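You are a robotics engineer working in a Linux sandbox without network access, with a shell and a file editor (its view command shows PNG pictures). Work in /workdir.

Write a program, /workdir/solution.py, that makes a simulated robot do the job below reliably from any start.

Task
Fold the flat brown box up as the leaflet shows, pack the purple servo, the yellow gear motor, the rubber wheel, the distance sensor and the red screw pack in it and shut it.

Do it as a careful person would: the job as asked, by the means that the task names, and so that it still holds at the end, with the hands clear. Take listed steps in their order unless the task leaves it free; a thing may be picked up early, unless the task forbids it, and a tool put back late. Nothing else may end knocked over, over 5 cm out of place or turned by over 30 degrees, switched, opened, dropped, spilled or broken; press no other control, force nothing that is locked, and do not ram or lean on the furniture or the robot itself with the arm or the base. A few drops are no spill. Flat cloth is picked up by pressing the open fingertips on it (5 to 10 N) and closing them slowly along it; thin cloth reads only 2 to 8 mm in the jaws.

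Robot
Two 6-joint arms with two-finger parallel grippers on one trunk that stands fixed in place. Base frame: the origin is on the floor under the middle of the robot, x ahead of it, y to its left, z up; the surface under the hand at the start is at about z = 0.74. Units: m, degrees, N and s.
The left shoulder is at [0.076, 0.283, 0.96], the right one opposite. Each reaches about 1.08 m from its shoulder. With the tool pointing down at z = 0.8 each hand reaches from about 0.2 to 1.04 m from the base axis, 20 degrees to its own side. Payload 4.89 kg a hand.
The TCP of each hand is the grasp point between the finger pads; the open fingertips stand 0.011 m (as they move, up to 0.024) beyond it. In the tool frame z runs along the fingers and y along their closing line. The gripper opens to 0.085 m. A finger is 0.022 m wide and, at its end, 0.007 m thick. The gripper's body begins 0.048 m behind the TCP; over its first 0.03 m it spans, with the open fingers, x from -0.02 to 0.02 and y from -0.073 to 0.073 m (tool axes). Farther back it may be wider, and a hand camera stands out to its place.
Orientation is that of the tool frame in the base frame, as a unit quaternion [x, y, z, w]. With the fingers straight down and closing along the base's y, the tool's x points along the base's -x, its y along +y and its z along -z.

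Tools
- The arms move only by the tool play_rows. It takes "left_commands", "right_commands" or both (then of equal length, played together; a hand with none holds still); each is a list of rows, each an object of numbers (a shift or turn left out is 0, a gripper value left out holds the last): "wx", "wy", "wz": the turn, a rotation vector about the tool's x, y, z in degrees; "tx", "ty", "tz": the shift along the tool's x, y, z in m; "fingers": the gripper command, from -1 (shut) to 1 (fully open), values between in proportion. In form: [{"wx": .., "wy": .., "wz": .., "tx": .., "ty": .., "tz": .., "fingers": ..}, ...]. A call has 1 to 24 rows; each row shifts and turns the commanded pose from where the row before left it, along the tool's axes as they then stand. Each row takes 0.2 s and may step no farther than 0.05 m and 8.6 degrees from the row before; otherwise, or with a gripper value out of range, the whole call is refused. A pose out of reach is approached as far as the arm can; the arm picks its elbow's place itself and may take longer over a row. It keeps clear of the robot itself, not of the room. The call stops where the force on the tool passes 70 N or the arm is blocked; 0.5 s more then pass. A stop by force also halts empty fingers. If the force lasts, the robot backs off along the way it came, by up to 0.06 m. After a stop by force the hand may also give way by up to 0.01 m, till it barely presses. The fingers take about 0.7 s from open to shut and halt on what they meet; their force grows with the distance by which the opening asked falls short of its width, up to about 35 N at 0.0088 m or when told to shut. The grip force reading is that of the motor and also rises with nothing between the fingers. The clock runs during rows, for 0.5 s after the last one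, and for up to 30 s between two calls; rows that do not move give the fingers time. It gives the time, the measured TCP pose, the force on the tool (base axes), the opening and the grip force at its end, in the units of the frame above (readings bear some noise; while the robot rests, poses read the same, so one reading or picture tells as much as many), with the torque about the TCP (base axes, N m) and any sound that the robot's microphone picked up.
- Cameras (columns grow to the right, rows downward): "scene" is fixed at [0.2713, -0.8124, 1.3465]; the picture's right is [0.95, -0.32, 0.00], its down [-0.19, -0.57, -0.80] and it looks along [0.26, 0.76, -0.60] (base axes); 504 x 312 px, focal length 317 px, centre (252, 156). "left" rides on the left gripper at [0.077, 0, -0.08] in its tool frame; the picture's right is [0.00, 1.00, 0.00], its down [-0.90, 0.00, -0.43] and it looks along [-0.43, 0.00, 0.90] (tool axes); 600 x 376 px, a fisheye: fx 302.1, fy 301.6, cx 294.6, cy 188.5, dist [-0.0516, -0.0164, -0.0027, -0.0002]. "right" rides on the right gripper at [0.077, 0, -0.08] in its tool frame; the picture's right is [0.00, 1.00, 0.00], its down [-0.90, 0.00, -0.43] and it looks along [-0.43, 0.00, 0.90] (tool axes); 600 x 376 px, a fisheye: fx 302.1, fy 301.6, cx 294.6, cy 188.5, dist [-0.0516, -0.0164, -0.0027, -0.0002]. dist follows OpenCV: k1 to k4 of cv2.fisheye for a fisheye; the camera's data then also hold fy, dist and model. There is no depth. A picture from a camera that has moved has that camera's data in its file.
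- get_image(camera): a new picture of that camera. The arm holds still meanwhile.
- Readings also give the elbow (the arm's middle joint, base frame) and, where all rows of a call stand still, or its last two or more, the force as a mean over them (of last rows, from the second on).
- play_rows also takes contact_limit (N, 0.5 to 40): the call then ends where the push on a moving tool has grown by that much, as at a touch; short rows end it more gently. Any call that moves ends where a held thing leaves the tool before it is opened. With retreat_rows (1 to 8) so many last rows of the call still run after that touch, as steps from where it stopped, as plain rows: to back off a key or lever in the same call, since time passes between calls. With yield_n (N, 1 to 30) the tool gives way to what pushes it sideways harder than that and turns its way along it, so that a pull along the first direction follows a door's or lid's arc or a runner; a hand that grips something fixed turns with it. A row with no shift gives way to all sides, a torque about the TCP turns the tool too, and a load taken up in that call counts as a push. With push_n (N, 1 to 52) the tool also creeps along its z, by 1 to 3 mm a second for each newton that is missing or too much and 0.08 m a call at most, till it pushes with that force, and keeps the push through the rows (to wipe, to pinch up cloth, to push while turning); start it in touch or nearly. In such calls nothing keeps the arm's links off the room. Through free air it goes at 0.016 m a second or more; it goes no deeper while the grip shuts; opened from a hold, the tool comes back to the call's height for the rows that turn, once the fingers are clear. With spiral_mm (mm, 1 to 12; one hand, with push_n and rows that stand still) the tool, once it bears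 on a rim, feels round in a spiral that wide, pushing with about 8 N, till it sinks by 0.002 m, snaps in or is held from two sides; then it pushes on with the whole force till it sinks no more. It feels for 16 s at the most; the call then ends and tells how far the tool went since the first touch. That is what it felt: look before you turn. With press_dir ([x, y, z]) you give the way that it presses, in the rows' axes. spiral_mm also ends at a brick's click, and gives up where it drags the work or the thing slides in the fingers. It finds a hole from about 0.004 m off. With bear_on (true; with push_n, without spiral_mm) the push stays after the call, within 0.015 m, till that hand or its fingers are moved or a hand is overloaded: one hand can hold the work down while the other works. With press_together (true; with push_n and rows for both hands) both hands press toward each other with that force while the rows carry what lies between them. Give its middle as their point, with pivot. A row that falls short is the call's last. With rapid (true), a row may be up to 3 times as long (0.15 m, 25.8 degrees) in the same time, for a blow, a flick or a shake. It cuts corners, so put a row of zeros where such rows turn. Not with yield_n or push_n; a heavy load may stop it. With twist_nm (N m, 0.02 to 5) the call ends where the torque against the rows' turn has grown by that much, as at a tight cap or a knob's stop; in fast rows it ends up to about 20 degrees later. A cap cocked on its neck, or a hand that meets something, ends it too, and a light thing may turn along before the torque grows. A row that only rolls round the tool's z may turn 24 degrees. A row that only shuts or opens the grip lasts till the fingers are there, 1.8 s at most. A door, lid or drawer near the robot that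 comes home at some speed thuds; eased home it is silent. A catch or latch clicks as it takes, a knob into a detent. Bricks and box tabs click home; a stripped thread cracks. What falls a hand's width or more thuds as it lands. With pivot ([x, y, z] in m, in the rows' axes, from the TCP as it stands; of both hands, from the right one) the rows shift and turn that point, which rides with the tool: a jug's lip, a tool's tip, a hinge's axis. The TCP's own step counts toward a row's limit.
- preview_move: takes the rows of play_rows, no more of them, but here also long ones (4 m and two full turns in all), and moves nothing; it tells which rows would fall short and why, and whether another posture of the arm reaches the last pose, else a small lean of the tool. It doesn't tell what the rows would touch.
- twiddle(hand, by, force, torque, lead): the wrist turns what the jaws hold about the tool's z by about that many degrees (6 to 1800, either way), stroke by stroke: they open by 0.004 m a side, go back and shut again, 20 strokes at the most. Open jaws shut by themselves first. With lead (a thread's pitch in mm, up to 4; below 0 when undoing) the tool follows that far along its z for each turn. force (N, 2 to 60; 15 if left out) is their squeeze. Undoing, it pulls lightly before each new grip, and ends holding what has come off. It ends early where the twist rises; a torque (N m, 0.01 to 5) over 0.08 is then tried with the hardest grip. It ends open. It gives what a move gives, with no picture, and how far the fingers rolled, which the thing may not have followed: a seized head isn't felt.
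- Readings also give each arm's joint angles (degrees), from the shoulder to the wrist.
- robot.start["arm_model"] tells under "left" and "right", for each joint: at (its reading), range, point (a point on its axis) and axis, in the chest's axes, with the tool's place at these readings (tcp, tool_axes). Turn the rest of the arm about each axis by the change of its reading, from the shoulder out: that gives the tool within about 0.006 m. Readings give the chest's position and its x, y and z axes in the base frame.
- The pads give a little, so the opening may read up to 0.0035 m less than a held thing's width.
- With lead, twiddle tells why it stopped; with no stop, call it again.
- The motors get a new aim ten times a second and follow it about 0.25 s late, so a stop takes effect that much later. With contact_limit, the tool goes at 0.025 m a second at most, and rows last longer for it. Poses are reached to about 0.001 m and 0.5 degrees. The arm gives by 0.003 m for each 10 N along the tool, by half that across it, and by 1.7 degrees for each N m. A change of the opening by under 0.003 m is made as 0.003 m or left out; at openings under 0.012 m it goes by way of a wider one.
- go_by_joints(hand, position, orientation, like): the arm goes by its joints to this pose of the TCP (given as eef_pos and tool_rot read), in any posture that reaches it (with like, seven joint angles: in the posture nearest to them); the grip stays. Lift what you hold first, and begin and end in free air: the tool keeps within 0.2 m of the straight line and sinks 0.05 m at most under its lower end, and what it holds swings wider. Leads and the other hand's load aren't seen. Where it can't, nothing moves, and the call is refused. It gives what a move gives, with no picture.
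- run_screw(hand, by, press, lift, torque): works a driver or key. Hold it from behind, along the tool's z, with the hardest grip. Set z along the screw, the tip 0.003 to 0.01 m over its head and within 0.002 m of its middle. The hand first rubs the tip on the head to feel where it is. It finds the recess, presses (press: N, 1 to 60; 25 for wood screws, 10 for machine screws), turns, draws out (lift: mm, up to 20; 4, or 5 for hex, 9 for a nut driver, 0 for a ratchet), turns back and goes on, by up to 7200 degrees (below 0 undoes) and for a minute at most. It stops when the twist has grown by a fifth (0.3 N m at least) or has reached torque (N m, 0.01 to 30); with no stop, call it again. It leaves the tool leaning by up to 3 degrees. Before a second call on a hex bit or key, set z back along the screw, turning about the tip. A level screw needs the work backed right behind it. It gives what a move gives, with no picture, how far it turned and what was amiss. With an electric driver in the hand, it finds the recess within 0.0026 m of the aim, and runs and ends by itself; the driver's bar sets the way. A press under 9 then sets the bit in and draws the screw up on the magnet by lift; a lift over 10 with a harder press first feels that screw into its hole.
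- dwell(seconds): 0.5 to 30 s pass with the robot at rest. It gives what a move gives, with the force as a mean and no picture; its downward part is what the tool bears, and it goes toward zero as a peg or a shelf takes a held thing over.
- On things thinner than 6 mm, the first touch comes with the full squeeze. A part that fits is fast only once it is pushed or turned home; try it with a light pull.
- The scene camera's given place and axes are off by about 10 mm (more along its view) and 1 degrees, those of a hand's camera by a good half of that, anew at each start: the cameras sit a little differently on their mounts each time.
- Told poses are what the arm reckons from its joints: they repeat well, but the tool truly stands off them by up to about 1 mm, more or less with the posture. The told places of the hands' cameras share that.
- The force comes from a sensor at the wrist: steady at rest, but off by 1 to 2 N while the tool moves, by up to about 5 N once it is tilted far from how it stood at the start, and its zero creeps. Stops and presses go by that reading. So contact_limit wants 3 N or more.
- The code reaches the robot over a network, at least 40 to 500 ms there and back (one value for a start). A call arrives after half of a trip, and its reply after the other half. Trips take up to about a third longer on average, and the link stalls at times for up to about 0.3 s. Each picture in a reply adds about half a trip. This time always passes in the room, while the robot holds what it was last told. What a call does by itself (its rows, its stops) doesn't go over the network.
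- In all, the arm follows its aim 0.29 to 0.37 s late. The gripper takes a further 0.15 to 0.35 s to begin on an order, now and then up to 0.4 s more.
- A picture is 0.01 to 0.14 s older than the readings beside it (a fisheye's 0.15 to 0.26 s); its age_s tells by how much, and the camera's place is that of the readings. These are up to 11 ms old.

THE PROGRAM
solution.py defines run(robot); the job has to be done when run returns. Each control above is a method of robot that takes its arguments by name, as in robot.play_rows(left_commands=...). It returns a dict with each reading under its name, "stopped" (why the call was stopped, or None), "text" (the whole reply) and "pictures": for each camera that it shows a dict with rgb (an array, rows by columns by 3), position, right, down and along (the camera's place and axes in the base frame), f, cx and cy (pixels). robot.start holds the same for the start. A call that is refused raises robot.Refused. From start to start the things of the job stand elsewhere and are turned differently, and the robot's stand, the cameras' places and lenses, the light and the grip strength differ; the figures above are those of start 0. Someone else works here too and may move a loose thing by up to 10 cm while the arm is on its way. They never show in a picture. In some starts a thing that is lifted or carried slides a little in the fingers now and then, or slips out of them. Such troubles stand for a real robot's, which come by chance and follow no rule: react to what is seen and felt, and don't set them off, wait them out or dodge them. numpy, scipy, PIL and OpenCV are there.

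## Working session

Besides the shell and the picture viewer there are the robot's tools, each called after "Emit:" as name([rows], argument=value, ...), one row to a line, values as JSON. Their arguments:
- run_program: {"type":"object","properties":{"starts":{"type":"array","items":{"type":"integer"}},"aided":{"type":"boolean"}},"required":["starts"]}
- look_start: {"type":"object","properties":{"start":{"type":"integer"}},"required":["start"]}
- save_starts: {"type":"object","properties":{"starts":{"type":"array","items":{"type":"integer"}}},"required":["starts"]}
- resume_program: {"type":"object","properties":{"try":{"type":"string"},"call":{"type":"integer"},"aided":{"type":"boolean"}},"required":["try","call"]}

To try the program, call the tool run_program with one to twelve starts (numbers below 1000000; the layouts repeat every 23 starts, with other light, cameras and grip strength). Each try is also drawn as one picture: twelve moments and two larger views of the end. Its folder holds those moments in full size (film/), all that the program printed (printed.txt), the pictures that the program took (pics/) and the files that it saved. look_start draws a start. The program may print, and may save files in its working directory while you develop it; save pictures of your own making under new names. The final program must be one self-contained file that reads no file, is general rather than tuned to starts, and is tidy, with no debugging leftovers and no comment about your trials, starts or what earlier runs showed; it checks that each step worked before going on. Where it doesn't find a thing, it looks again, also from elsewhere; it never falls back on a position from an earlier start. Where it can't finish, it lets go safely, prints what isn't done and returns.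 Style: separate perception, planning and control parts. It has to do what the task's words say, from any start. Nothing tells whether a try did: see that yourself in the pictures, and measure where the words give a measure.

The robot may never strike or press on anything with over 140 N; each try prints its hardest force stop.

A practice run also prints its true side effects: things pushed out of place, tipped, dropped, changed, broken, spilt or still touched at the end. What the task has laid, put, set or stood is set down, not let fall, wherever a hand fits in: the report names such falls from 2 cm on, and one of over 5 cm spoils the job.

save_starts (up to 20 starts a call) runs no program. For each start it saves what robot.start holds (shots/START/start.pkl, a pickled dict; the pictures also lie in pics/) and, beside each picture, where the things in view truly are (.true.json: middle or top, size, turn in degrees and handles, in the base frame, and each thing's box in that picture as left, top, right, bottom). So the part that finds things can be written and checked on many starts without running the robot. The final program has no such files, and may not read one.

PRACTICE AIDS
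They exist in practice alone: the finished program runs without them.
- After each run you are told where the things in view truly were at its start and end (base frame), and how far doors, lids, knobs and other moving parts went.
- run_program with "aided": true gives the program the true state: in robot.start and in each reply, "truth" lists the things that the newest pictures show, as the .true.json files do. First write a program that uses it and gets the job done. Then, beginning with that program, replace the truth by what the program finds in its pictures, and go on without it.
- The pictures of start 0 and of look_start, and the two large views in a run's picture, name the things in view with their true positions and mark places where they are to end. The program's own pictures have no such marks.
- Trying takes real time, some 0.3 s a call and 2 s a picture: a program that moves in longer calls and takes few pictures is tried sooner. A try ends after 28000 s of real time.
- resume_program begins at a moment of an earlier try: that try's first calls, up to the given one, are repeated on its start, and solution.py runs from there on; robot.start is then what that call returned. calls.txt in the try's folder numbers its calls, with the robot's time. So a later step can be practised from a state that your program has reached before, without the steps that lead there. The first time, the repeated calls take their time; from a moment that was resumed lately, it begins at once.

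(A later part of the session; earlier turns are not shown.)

```bash
cd /workdir/dev; wc -l src/*.py; cat src/s1_geometry.py
```

```text
  220 src/s1_geometry.py
  110 src/s2_arm.py
    0 src/s3_perception.py
  205 src/s4_strokes.py
  182 src/s5_planner.py
  143 src/s6_control.py
  292 src/s7_job.py
 1152 total
"""Fold a flat mailer box, pack five parts into it and shut it, with two arms.

All lengths are millimetres, all angles degrees. The box frame has its origin in
the middle of the box's floor on the table: a runs across the box, b toward its
front wall, z up. A hand's pose is that of its closed fingertips.
"""
import functools
import itertools
import math
from collections import namedtuple

import cv2
import numpy as np
from scipy.optimize import least_squares, minimize
from scipy.spatial.transform import Rotation

# ------------------------------------------------------------------ geometry

X, Y, Z = np.eye(3)
TABLE = 740.0
HANDS = ("left", "right")
Pose = namedtuple("Pose", "p R")
Block = namedtuple("Block", "centre R half")


class Trouble(Exception):
    """A step could not be done."""


def other(hand):
    return "right" if hand == "left" else "left"


def sin(angle):
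    return math.sin(math.radians(angle))


def cos(angle):
    return math.cos(math.radians(angle))


def length(v):
    return np.linalg.norm(v, axis=-1)


def unit(v):
    return v / np.maximum(length(v), 1e-12)[..., None]


def wrap(angle):
    return (angle + 180.0) % 360.0 - 180.0


def turn(axis, angle):
    return cv2.Rodrigues(axis * math.radians(angle))[0]


def heading(angle):
    return np.array([cos(angle), sin(angle), 0.0])


def azimuth(v):
    return math.degrees(math.atan2(v[1], v[0]))


def attitude(camera, lean=0.0, toward=0.0):
    """Fingers down, the camera at an azimuth, the wrist leaning toward another one."""
    upright = np.column_stack([heading(camera), heading(camera - 90.0), -Z])
    return turn(heading(toward + 90.0), lean) @ upright


def raised(pose, height):
    """The pose moved straight up to a height, unless it is above that already."""
    return Pose(np.append(pose.p[:2], max(pose.p[2], height)), pose.R)


def distance_to(blocks, points):
    """How far each point is from the nearest block."""
    nearest = np.full(points.shape[:-1], 1e3)
    for block in blocks:
        outside = np.abs((points - block.centre) @ block.R) - block.half
        nearest = np.minimum(nearest, length(np.maximum(outside, 0)))
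    return nearest


class Frame:
    """A level frame: a place on the table and a turn about the vertical."""

    def __init__(self, x, y, angle, height=0.0):
        self.origin = np.array([x, y, TABLE + height])
        self.angle = float(angle)
        self.R = turn(Z, angle)

    def point(self, local):
        return self.origin + np.asarray(local, float) @ self.R.T

    def local(self, point):
        return (point - self.origin) @ self.R

    def pose(self, local):
        return Pose(self.point(local.p), self.R @ local.R)

    def moved(self, a, b, angle, height=0.0):
        x, y, z = self.point((a, b, height))
        return Frame(x, y, self.angle + angle, z - TABLE)

    def apart(self, frame, radius):
        """How far a point at this radius may lie from its twin in another frame."""
        return length(frame.origin - self.origin) + radius * abs(math.radians(wrap(frame.angle - self.angle)))


# ----------------------------------------------------- the box and the parts

CARD = 3.0
Panel = namedtuple("Panel", "parent hinge out outline")
Part = namedtuple("Part", "size grip width slot")


def die_cut():
    """The panels of the flat blank, each after the one that it hangs on."""
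    def mirrored(half):
        return half + [(-a, b) for a, b in reversed(half)]

    panels = {
        "floor": Panel(None, (0, 0), 0, mirrored([(86.5, -86.5), (86.5, 86.5)])),
        "front wall": Panel("floor", (0, 86.5), 90, mirrored([(86.5, 86.5), (86.5, 140)])),
        "wall top": Panel("front wall", (0, 140), 90, mirrored([(83, 140), (83, 146.3)])),
        "inner wall": Panel("wall top", (0, 146.3), 90, mirrored([(79, 146.3), (79, 196)])),
        "back wall": Panel("floor", (0, -86.5), 270, mirrored([(86.5, -86.5), (86.5, -139.7)])),
        "lid": Panel("back wall", (0, -139.7), 270, mirrored([(82.5, -139.7), (82.5, -302.7)])),
        "flap": Panel("lid", (0, -302.7), 270, mirrored([(78, -302.7), (78, -325), (66, -348)])),
    }
    wing = [(82.5, -147), (112, -190), (126, -205), (126, -282), (82.5, -297)]
    ear = [(89.5, 83.3), (139, 83.3), (139, 122), (129, 142.3), (89.5, 142.3)]
    side = [(86.5, -83.3), (140, -83.3), (140, 83.3), (86.5, 83.3)]
    for name, s, out in (("far", 1, 0), ("near", -1, 180)):
        panels[name + " side"] = Panel("floor", (86.5 * s, 0), out, [(a * s, b) for a, b in side])
        panels[name + " wing"] = Panel("lid", (82.5 * s, -225), out, [(a * s, b) for a, b in wing])
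        for end, e in (("front", 1), ("back", -1)):
            panels[f"{name} {end} ear"] = Panel(name + " side", (90 * s, 83.3 * e), 90 * e,
                                                [(a * s, b * e) for a, b in ear])
    return panels


PANELS = die_cut()

# Each part's size, where along it the jaws take it, how wide it is there, and its place in the box.
PARTS = {
    "purple servo": Part((54, 42, 20), -6, 36, (42, -40, 90)),
    "yellow gear motor": Part((65, 36, 19), -4, 22, (46, 32, 90)),
    "rubber wheel": Part((41, 41, 18), 0, 41, (-30, -36, 0)),
    "distance sensor": Part((46, 22, 18), 0, 20, (-3, 13, 90)),
    "red screw pack": Part((52, 34, 18), 0, 34, (-46, 41, 0)),
}


def family(name):
    """A panel and all that hang on it."""
    return [name] + [n for child, panel in PANELS.items() if panel.parent == name for n in family(child)]


@functools.cache
def rim(name):
    """Points along a panel's outline, in the middle of the card."""
    corners = np.insert(np.array(PANELS[name].outline, float), 2, CARD / 2, axis=1)
    return np.concatenate([np.linspace(a, b, math.ceil(length(b - a) / 12), endpoint=False)
                           for a, b in zip(corners, np.roll(corners, -1, axis=0))])


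class Box:
    """Where the box is and how far each of its creases is folded."""

    def __init__(self, frame, angles=None):
        self.frame = frame
        self.angles = angles or dict.fromkeys(PANELS, 0.0)

    def folded(self, angles):
        return Box(self.frame, {**self.angles, **angles})

    def placed(self):
        """For each panel, the motion that takes its points from the flat blank to the base frame."""
        poses = {None: Pose(self.frame.origin, self.frame.R)}
        for name, panel in PANELS.items():
            hinge, parent = np.array([*panel.hinge, CARD / 2]), poses[panel.parent]
            fold = turn(heading(panel.out - 90), self.angles[name])
            poses[name] = Pose(parent.p + parent.R @ (hinge - fold @ hinge), parent.R @ fold)
        return poses

    def points(self, name, flat):
        return self.placed[name].p + np.asarray(flat, float) @ self.placed[name].R.T

    def blocks(self, names=PANELS):
        """Those of the panels that stand up from the table."""
        blocks = []
        for name in names:
            if self.points(name, rim(name))[:, 2].max() > TABLE + 8:
                low, high = rim(name).min(0), rim(name).max(0)
                blocks.append(Block(self.points(name, (low + high) / 2), self.placed[name].R,
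                                    (high - low + CARD * Z) / 2))
        return blocks


class Scene:
    """What is known of the things on the table."""

    def __init__(self):
        self.box = None
        self.parts = {}
        self.on_table = None
        self.leaflet = Block(np.array([800.0, 0.0, TABLE + 135]), np.eye(3), np.array([520.0, 900.0, 135.0]))

    def part_blocks(self, without=None):
        return [Block(frame.point(PARTS[name].size[2] / 2 * Z), frame.R, np.array(PARTS[name].size) / 2)
                for name, frame in self.parts.items() if name != without]

    def is_packed(self, name):
        return name in self.parts and np.abs(self.box.frame.local(self.parts[name].origin)[:2]).max() < 62
```

```bash
cd /workdir/dev; cat src/s4_strokes.py src/s5_planner.py
```

```text
# ----------------------------------------------------- planning: the strokes

HOVER = 130.0       # fingertip height between strokes
CARRY = 80.0        # fingertip height with a part in the jaws
SCRAPE = -2.5       # fingertip height that keeps it pressed on the table
PRELOAD = 6.5       # how far inside an edge the fingertip aims to lift it
BITE = 9.0          # fingertip height when it takes a part

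# A stroke is one way to do something: legs of poses in the box frame, and a cost.
Stroke = namedtuple("Stroke", "cost legs gap")
# A task offers strokes for one hand and aids for the other. The stroke touches some panels and sweeps them
# through some angles. The aid must lie within a few centimetres of it along "across". The outcome gives
# the least and the usual angle that each crease keeps.
Task = namedtuple("Task", "strokes aids touched sweep across outcome")

FLOOR_SPOTS = list(itertools.product((-50, -25, 0, 25, 50), (-50, -25, 0, 30, 55)))
LID_SPOTS = list(itertools.product((-50, -25, 0, 25, 50), (-170, -200, -230, -260)))

# The outer pad's edge (b, z), the opening and the lean, as the jaws roll the inner wall over into its slots.
STRADDLE = [(150, 36, 85, 55), (125, 30, 85, 55), (105, 38, 85, 55), (88.5, 40, 85, 55), (88.5, 40, 58, 50),
            (88.5, 40, 53, 37), (88.5, 40, 48, 24), (88.5, 36, 44, 14), (88.5, 28, 44, 5), (88.5, 11, 44, 0),
            (88.5, 11, 26, 0), (88.5, 11, 13, 0)]


def variants(legs, face, side, offsets, swings=(0, 20, -20), gap=0.0):
    """The same stroke elsewhere along the crease, with the hand turned about or swung in its leading face."""
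    corner = NAIL if face is X else PAD
    strokes = []
    for (rank, offset), swing, flip in itertools.product(enumerate(offsets), swings, (0, 180)):
        twist = turn(face, swing) @ turn(Z, flip)
        moved = [[Pose(p + offset * side - corner * abs(sin(swing)) * R[:, 2], R @ twist) for p, R in leg]
                 for leg in legs]
        strokes.append(Stroke(0.3 * rank + abs(swing) / 20 + flip / 900, moved, gap))
    return strokes


def holds(spots):
    """Ways to pin the card to the table with the shut fingers."""
    stances = [(0.5, attitude(camera)) for camera in range(0, 360, 90)]
    stances += [(abs(lean - 22) / 20 + flip / 600, attitude(toward + flip, lean, toward))
                for lean in (15, 25, 35) for toward in range(0, 360, 45) for flip in (0, 180)]
    return [Stroke(cost + math.hypot(a, 0) / 500, [[Pose(np.array([a, b, 14.0]), R)]], 0.0)
            for a, b in spots for cost, R in stances]


def edge_lift(name, reach, rise, clear):
    """Legs that set the fingertip down beside a panel's free edge and lift that edge, pressed against it."""
    panel = PANELS[name]
    root, out, R = np.array([*panel.hinge, 0.0]), heading(panel.out), attitude(panel.out)
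    entry = [Pose(root + (reach + PAD + 7 + clear) * out + 7 * Z, R), Pose(root + (reach + PAD + 7) * out + 2.5 * Z, R)]
    arc = []
    for t in np.linspace(0, rise, 6):
        radius = reach - np.interp(t, (25, 50), (PRELOAD, PRELOAD / 2))
        arc.append(Pose(root + (PAD + radius * cos(t) + CARD / 2 * sin(t)) * out + (SCRAPE + radius * sin(t)) * Z, R))
    return entry, arc


def crease_task(name, reach, lever, over, outcome, offsets=(0, 25, -25), clear=0.0):
    """Lifts a panel and folds it past its place, as the card springs back."""
    panel = PANELS[name]
    root, out, R = np.array([*panel.hinge, 0.0]), heading(panel.out), attitude(panel.out)
    entry, arc = edge_lift(name, reach, 50, clear)

    def on_face(t):
        return root + (PAD + lever * cos(t) + CARD / 2 * sin(t)) * out + (lever * sin(t) + CARD / 2 * (1 - cos(t))) * Z

    heights = np.linspace(arc[-1].p[2], on_face(90)[2], 6)[1:-1]
    fold = [root + (PAD + (reach - CARD) * cos(t) + CARD / 2 * sin(t)) * out + z * Z
            for t, z in zip((58, 66, 74, 82), heights)]
    fold += [on_face(t) for t in np.linspace(90, over, 8)]
    back = [on_face(t) + 2 * Z for t in np.linspace(over, 90, 5)]
    back.append(on_face(90) + (10 + max(reach * cos(outcome[0]), clear)) * out + 5 * Z)
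    legs = [entry, arc, [Pose(p, R) for p in fold], [Pose(p, R) for p in back]]
    side = heading(panel.out + 90)
    return Task(variants(legs, X, side, offsets), holds(LID_SPOTS if panel.parent == "lid" else FLOOR_SPOTS),
                family(name), [{name: t} for t in (90, (90 + over) / 2, over)], side, {name: outcome})


def ear_task(name, side, over):
    """Sweeps an ear round its crease; the fingertip pushes low, so as not to bend the side wall back."""
    sa, sb = np.sign(PANELS[name].hinge)
    root = np.array([sa * (86.5 + 18 * cos(side)), sb * 83.3, 19.0])
    away = azimuth((-0.6 * sa, 0.8 * sb))
    strokes = []
    for (lean, aside), camera in itertools.product(((18, 0), (18, 30), (18, -30), (8, 0), (18, 60), (18, -60)),
                                                   range(0, 360, 45)):
        R = attitude(away + camera, lean, away + aside)
        sweep, back = ([Pose(root + 42 * np.array([-sa * sin(t - 21.6), sb * cos(t - 21.6), 0]) + 6 * R[:, 2], R)
                        for t in angles] for angles in (np.linspace(-60, over, 18), np.linspace(over, 45, 8)))
        cost = (18 - lean * cos(aside)) / 10 * (1 + abs(sin(camera))) + abs(sin(camera)) / 2
        strokes.append(Stroke(cost, [sweep[:1], sweep[1:], back[1:]], 0.0))
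    return Task(strokes, holds(FLOOR_SPOTS), [name], [{name: 90}, {name: over}], None, {name: (55, 75)})


def curl_task():
    """Lifts the far end of the front panels and pushes it back, which creases the top of the wall."""
    entry, arc = edge_lift("front wall", 109.5, 45, 0)
    push, back = ([Pose(np.array([0, b, z], float), attitude(90)) for b, z in path] for path in
                  ([(165, 60), (140, 50), (120, 44), (104, 41)], [(170, 40), (195, 60)]))
    return Task(variants([entry, arc, push, back], X, X, (0, 12, -12)), holds(FLOOR_SPOTS), family("front wall"),
                [{"front wall": 30, "wall top": 130}], X, {"front wall": (-5, 7), "wall top": (45, 69)})


def lock_task():
    """Takes the front wall and the inner wall between the jaws and closes them on each other."""
    poses = []
    for b, z, gap, lean in STRADDLE:
        R = attitude(180, lean, 90)
        poses.append(Pose(np.array([0, b, z]) + gap / 2 * np.array([0, -cos(lean), sin(lean)])
                          + shortening(gap) * R[:, 2], R))
    return Task(variants([poses[:1], poses[1:]], Y, X, (0,), (0, 15, -15), STRADDLE[0][2]), holds(FLOOR_SPOTS),
                family("front wall") + [name for name in PANELS if "front ear" in name],
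                [{"front wall": 90, "wall top": t} for t in (60, 90, 135)], X, {"front wall": (83, 89.5)})


def behind_lid(wall, lid, radius, lean):
    """The back of the fingers against the outside of the lid, or of the back wall where the radius is negative."""
    slope = wall + lid
    normal = np.array([0, sin(slope), cos(slope)])
    crease = np.array([0, -86.5 - 53.2 * cos(wall), CARD / 2 + 53.2 * sin(wall)])
    touch = crease + radius * np.array([0, -cos(slope), sin(slope)]) - CARD / 2 * normal
    front, up = np.array([0, cos(lean), sin(lean)]), np.array([0, -sin(lean), cos(lean)])
    corner = max((NAIL * front, KNUCKLE * front + 6.5 * up, -NAIL * front), key=lambda v: v @ normal)
    return Pose(touch - corner, attitude(180, lean, 270))


def over_crease(lean, height):
    """The back of the fingers rolling over the top edge of the upright back wall."""
    front, up = np.array([0, cos(lean), sin(lean)]), np.array([0, -sin(lean), cos(lean)])
    return Pose(np.array([0, -89.9, 54.7]) - KNUCKLE * front - height * up, attitude(180, lean, 270))


def from_behind(points, lean):
    return [Pose(np.array([0, b, z], float), attitude(180, lean, 270)) for b, z in points]


def lid_task():
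    """Raises the lid by its flap, so that it stays ajar for a finger."""
    arc = [(-144.7 - 181 * cos(t), 181 * sin(t) - 3) for t in np.linspace(6.5, 70, 9)]
    legs = [from_behind(points, 42) for points in ([(-365, 17)], arc, arc[-2:-5:-1] + [(-350, 110)])]
    return Task(variants(legs, Y, X, (0, 25, -25)), holds(FLOOR_SPOTS), family("back wall"),
                [{"back wall": 25, "lid": 60}], None, {"lid": (9, 16)})


def back_wall_task():
    """Scoops the lid up, slides down to its root and pushes the back wall upright."""
    scoop = from_behind([(-292, 25)] + [(-139.7 - 154 * cos(t), 154 * sin(t)) for t in np.linspace(12, 45, 5)], 50)
    slide = [behind_lid(*state, 50) for state in ((8, 50, 145), (8, 63, 140), (8, 63, 60), (10, 62, 20))]
    push = [behind_lid(wall, lid, 8, 45) for wall, lid in ((15, 58), (28, 52), (42, 46), (58, 42), (74, 39), (90, 37))]
    legs = [from_behind([(-350, 25)], 50), scoop + slide + push, push[-2:1:-1] + from_behind([(-235, 45)], 45)]
    return Task(variants(legs, Y, X, (0, 25, -25)), holds(FLOOR_SPOTS), family("back wall"),
                [{"back wall": 90, "lid": 40}], None, {"back wall": (28, 40), "lid": (15, 33)})


def shut_task():
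    """One hand brings the back wall and the lid over; the other stops the box, then tucks the flap in."""
    wall = [behind_lid(angle, 0, -13, lean) for angle, lean in ((28, 50), (45, 42), (60, 35), (75, 25), (88, 10))]
    roll = [over_crease(*state) for state in ((0, 20), (-10, 20), (-20, 20), (-30, 20), (-34, 10), (-36, 0))]
    lid = [behind_lid(80, 75, radius, lean) for radius, lean in ((25, -25), (45, -5), (65, 10))]
    enter, seat = ([behind_lid(90, angle, 59, 10) for angle in angles] for angles in ((70, 78), (85, 92)))
    legs = [from_behind([(-235, 30)], 50), from_behind([(-160, 16)], 50) + wall + roll + lid, enter, seat]

    def in_front(points, lean):
        return [Pose(np.array([0, b, z], float), attitude(90, lean, 90)) for b, z in points]

    aids = [in_front([(120, 45)], 45), in_front([(97, 36)], 45),
            in_front([(140, 40), (150, 84)], 45) + in_front([(135, 84)], 8),
            in_front([(102.5, 81.5), (97.5, 73.5), (91, 66.5), (83, 61.5)], 8), in_front([(110, 72), (150, 100)], 8)]
    return Task(variants(legs, Y, X, (0, 20, -20)), variants(aids, X, X, (0, 20, -20)), list(PANELS), [], X,
                {"back wall": (84, 90), "lid": (86, 90)})


def drags(wall, angle, shift):
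    """Ways to pinch a standing wall and take the box along by a shift (a, b, turn)."""
    panel = PANELS[wall]
    out = heading(panel.out)
    pinch = Pose(np.array([*panel.hinge, 28.0]) + (28 / math.tan(math.radians(angle)) - 3 * (wall == "front wall")) * out,
                 attitude(panel.out + 90, 90 - angle, panel.out))
    strokes = variants([[pinch]], Y, heading(panel.out + 90), (0,), gap=40.0)
    steps = [(s * np.array([*shift[:2], 0]), turn(Z, s * shift[2])) for s in np.linspace(0, 1, 7)[1:]]
    return [Stroke(cost, [[entry], [Pose(by + R @ entry.p, R @ entry.R) for by, R in steps]], gap)
            for cost, ((entry,),), gap in strokes]


def overviews():
    """Sets of high poses from which the hand cameras see the table; the later ones are for a second look."""
    def high(x, y, camera):
        return Pose(np.array([x, y, TABLE + 330.0]), attitude(camera))

    return [[{"left": high(420, 200, 180), "right": high(420, -400, 180)},
             {"left": high(560, 120, 170), "right": high(560, -260, 190)}],
            [{"left": high(700, 250, 150), "right": high(720, -250, 180)},
             {"left": high(450, 300, 90), "right": high(620, -450, 230)}],
            [{"left": high(480, 100, 0), "right": high(480, -450, 290)}]]


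def grasps(name):
    """Ways to take a part across its width, in the part's own frame."""
    part = PARTS[name]
    turns = range(0, 180, 30) if part.size[0] == part.size[1] else [0]
    return [stroke for angle in turns for stroke in
            variants([[Pose(np.array([part.grip, 0, BITE - shortening(part.width)]), attitude(angle))]], Y, X, (0,),
                     (0, 15, -15, 30, -30, 40, -40), part.size[1] + 20)]


# ------------------------------------------- planning: choices and free ways

COMFORT = 25.0      # clearance beyond which more is of no use
PARK = {"left": Pose(np.array([400.0, 480.0, TABLE + 330]), attitude(180)),
        "right": Pose(np.array([400.0, -560.0, TABLE + 330]), attitude(180))}
EASY = 2.5          # the cost of a task that is not worth improving on
# Shifts of the box (a, b, turn), by what they cost.
SHIFTS = sorted((2 + math.hypot(a, b) / 50 + abs(angle) / 10, (a, b, angle)) for a, b, angle in itertools.product(
    (-50, -25, 0, 25, 50, 80), (-40, 0, 40, 80, 120, 160), (-30, -20, -10, 0, 10, 20)))


def strain(room):
    return np.where(room < 0, np.inf, 8 * np.maximum(1 - room / COMFORT, 0) ** 2)


def stacked(poses):
    return Pose(np.array([pose.p for pose in poses]), np.array([pose.R for pose in poses]))


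def samples(stroke):
    """A few poses that stand for a stroke, with two on the way down to it and one above its end."""
    poses = [pose for leg in stroke.legs for pose in leg]
    kept = sorted({*np.linspace(0, len(poses) - 1, min(len(poses), 9)).round().astype(int),
                   *np.cumsum([len(leg) for leg in stroke.legs]) - 1})
    return stacked([raised(poses[0], HOVER), raised(poses[0], HOVER / 2), *(poses[k] for k in kept),
                    raised(poses[-1], HOVER)])


class Planner:
    """Chooses the strokes that leave the arms most room, and finds the ways between them."""

    def __init__(self, arms, scene):
        self.arms = arms
        self.scene = scene

    def room(self, hand, poses, gap, walls, touching):
        """The arm's spheres and their least clearance at each pose; touching fingers are left out."""
        centres, room = self.arms[hand].body(*poses, gap)
        near = centres[..., -len(HAND_SPHERES):, :]
        table = np.where(FINGERS, 1e3, centres[..., 2] - TABLE - RADIUS).min(-1)
        card = (distance_to(walls, near) - HAND_SPHERES[:, 3] + 1e3 * touching * FINGERS[-len(HAND_SPHERES):]).min(-1)
        leaflet = (distance_to([self.scene.leaflet], centres) - RADIUS).min(-1) - 6
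        return centres, np.minimum.reduce([room, 3 * table, 3 * card, leaflet])

    def rate(self, hand, strokes, frame, walls, touching=False, taking=None):
        """The cost of each stroke for a hand, and the arm's spheres along it."""
        p, R = stacked([samples(stroke) for stroke in strokes])
        centres, room = self.room(hand, Pose(frame.point(p), frame.R @ R), strokes[0].gap, walls, touching)
        near = centres[..., -len(HAND_SPHERES):, :]
        parts = (distance_to(self.scene.part_blocks(taking), near) - HAND_SPHERES[:, 3]).min((-1, -2))
        crowding = 10 * np.maximum(1 - parts / 8, 0) ** 2
        return np.array([stroke.cost for stroke in strokes]) + strain(room.min(-1)) + crowding, centres

    def rate_alone(self, hand, *arguments):
        """The cost of each stroke for a hand while the other is parked."""
        costs, bodies = self.rate(hand, *arguments)
        parked = self.arms[other(hand)].body(*stacked([PARK[other(hand)]]), MAX_GAP)[0]
        return costs + strain(room_between(np.concatenate(bodies), parked).reshape(len(costs), -1).min(1))

    def pair(self, task, box):
        """The cost of the best way to do a task, the working hand, its stroke and the other hand's aid."""
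        swept = [block for angles in task.sweep for block in box.folded(angles).blocks(task.touched)]
        untouched = [name for name in PANELS if name not in task.touched]
        spots = np.array([aid.legs[0][0].p for aid in task.aids])
        best = (np.inf, None, None, None)
        for hand in HANDS:
            costs, bodies = self.rate(hand, task.strokes, box.frame, box.blocks(untouched), touching=True)
            if costs.min() >= best[0]:
                continue
            aid_costs, aid_bodies = self.rate(other(hand), task.aids, box.frame, box.blocks(), not task.sweep)
            aid_costs += strain(3 * (distance_to(swept, aid_bodies[:, 2]) - RADIUS).min(-1))
            for k in np.argsort(costs)[:16]:
                total = costs[k] + aid_costs
                if task.across is not None:
                    offset = np.abs((spots - task.strokes[k].legs[0][0].p) @ task.across)
                    total += np.where(offset > 40, np.inf, offset / 60)
                hopeful = np.argsort(total)[:np.sum(total < best[0])]
                for some in np.array_split(hopeful, len(hopeful) // 100 + 1):
                    if some.size and total[some[0]] < best[0]:
                        total[some] += strain(self.apart(bodies[k], aid_bodies[some]))
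                        j = some[np.argmin(total[some])]
                        if total[j] < best[0]:
                            best = (total[j], hand, task.strokes[k], task.aids[j])
        return best

    @staticmethod
    def apart(worker, aids):
        """The clearance between a stroke and each aid: while the aid goes down, and while the stroke runs."""
        waiting = room_between(worker[:1], np.concatenate(aids)).reshape(len(aids), -1)
        working = room_between(worker, np.concatenate(aids[:, 2:-1])).min(0).reshape(len(aids), -1)
        return np.minimum(waiting.min(1), working.min(1))

    def fits(self, box, now):
        """Whether the box would lie on the table, no nearer to the other things than is safe or than now."""
        def nearness(candidate):
            outline = np.concatenate([candidate.points(name, rim(name)) for name in PANELS])
            return np.array([min(distance_to(self.scene.part_blocks(), outline).min(), 30),
                             min(distance_to([self.scene.leaflet], outline).min(), 20)])

        feet = [(a, b, 0) for a in (-70, 70) for b in (80, -80)] + [(a, -270, 0) for a in (-50, 50)]
        return self.scene.on_table(box.frame.point(feet)).all() and (nearness(box) >= nearness(now) - 1).all()

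    def relocation(self, task, cost):
        """The hand, stroke and shift that drag the box to where the task is roomy, if that is worth it."""
        box, best = self.scene.box, None
        walls = [name for name in ("front wall", "far side", "near side") if box.angles[name] > 65][:1]
        for size, shift in SHIFTS if walls else []:
            if size + EASY >= cost:
                break
            stages = [Box(box.frame.moved(*(s * np.array(shift))), box.angles) for s in (1, 0.7, 0.35)]
            if all(self.fits(stage, box) for stage in stages):
                there = size + max(self.pair(task, stages[0])[0], EASY)
                strokes = drags(walls[0], box.angles[walls[0]], shift)
                for hand in HANDS if there < cost else []:
                    costs = there + self.rate_alone(hand, strokes, box.frame, [])
                    if costs.min() < cost:
                        cost, best = costs.min(), (hand, strokes[np.argmin(costs)], shift)
        return best

    def close_views(self):
        """For each hand, low poses round the blank that turn its camera different ways."""
        views = []
        for hand, camera in itertools.product(HANDS, (90, 180, 270)):
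            strokes = [Stroke(abs(b - middle) / 50 + abs(a) / 30 + abs(turned) / 15,
                              [[Pose(np.array([a, b, 170.0]), attitude(camera + turned))]], 0.0)
                       for middle in [-80 - 90 * sin(camera)] for a in (-40, 0, 40, 80)
                       for b in range(-250, 101, 50) for turned in (0, 30, -30)]
            costs = self.rate_alone(hand, strokes, self.scene.box.frame, [])
            if costs.min() < np.inf:
                views.append({**PARK, hand: self.scene.box.frame.pose(strokes[np.argmin(costs)].legs[0][0])})
        return views

    def transfer(self, name, box):
        """The cost of the best way to pack a part, the hand, its grasp, and the part's place in the box frame."""
        strokes, (a, b, angle) = grasps(name), PARTS[name].slot
        walls, best = box.blocks(), (np.inf, None, None, None)
        for hand in HANDS:
            taking = self.rate_alone(hand, strokes, self.scene.parts[name], walls, False, name)
            for flip in range(0, 360, 30 if PARTS[name].size[0] == PARTS[name].size[1] else 180):
                fitting = [abs((turn(Z, flip) @ stroke.legs[0][0].R[:, 1]) @ Y) > 0.99 for stroke in strokes]
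                narrow = [stroke._replace(gap=PARTS[name].width + 8) for stroke in strokes]
                placing = self.rate_alone(hand, narrow, box.frame.moved(a, b, angle + flip, CARD), walls, True, name)
                total = np.where(fitting, taking + placing, np.inf)
                if total.min() < best[0]:
                    best = (total.min(), hand, strokes[np.argmin(total)], (a, b, angle + flip, CARD))
        return best

    def route(self, hand, start, end, gap, partner):
        """The lowest roomy way over to a pose, and its least clearance."""
        walls = self.scene.box.blocks() if self.scene.box else []
        ways = []
        for height in (0, 190, 260, 340):
            first, last = raised(start, TABLE + height), raised(end, TABLE + height)
            across = self.arms[hand].between(first, last)
            upright = [Pose(p, low.R) for low, high in ((start, first), (end, last)) for p in np.linspace(low.p, high.p, 5)]
            centres, room = self.room(hand, stacked(upright + across), gap, walls, False)
            room = np.minimum(room, room_between(centres, partner)[:, 0])
            ways.append((round(room.min() - min(room[0] - 3, 0)), [first, *across, end]))
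            if ways[-1][0] >= COMFORT / 2:
                break
        return max(ways, key=lambda way: way[0])

    def arrange(self, poses, gaps, targets):
        """Moves, hand by hand, to the targets; a hand that is in the other's way goes aside first."""
        orders = []
        for count, first in itertools.product(range(3), HANDS):
            aside = [(hand, PARK[hand]) for hand in (other(first), first)[:count]]
            now, moves, least = dict(poses), [], np.inf
            for hand, target in aside + [(hand, targets[hand]) for hand in (first, other(first)) if hand in targets]:
                partner = self.arms[other(hand)].body(*stacked([now[other(hand)]]), gaps[other(hand)])[0]
                room, way = self.route(hand, now[hand], target, gaps[hand], partner)
                now[hand], least = target, min(least, room)
                moves.append((hand, way))
            if least >= COMFORT / 2:
                return moves
            orders.append((least, moves))
        least, moves = max(orders, key=lambda order: order[0])
        if least < 0:
            raise Trouble("the arms find no free way")
        return moves
```

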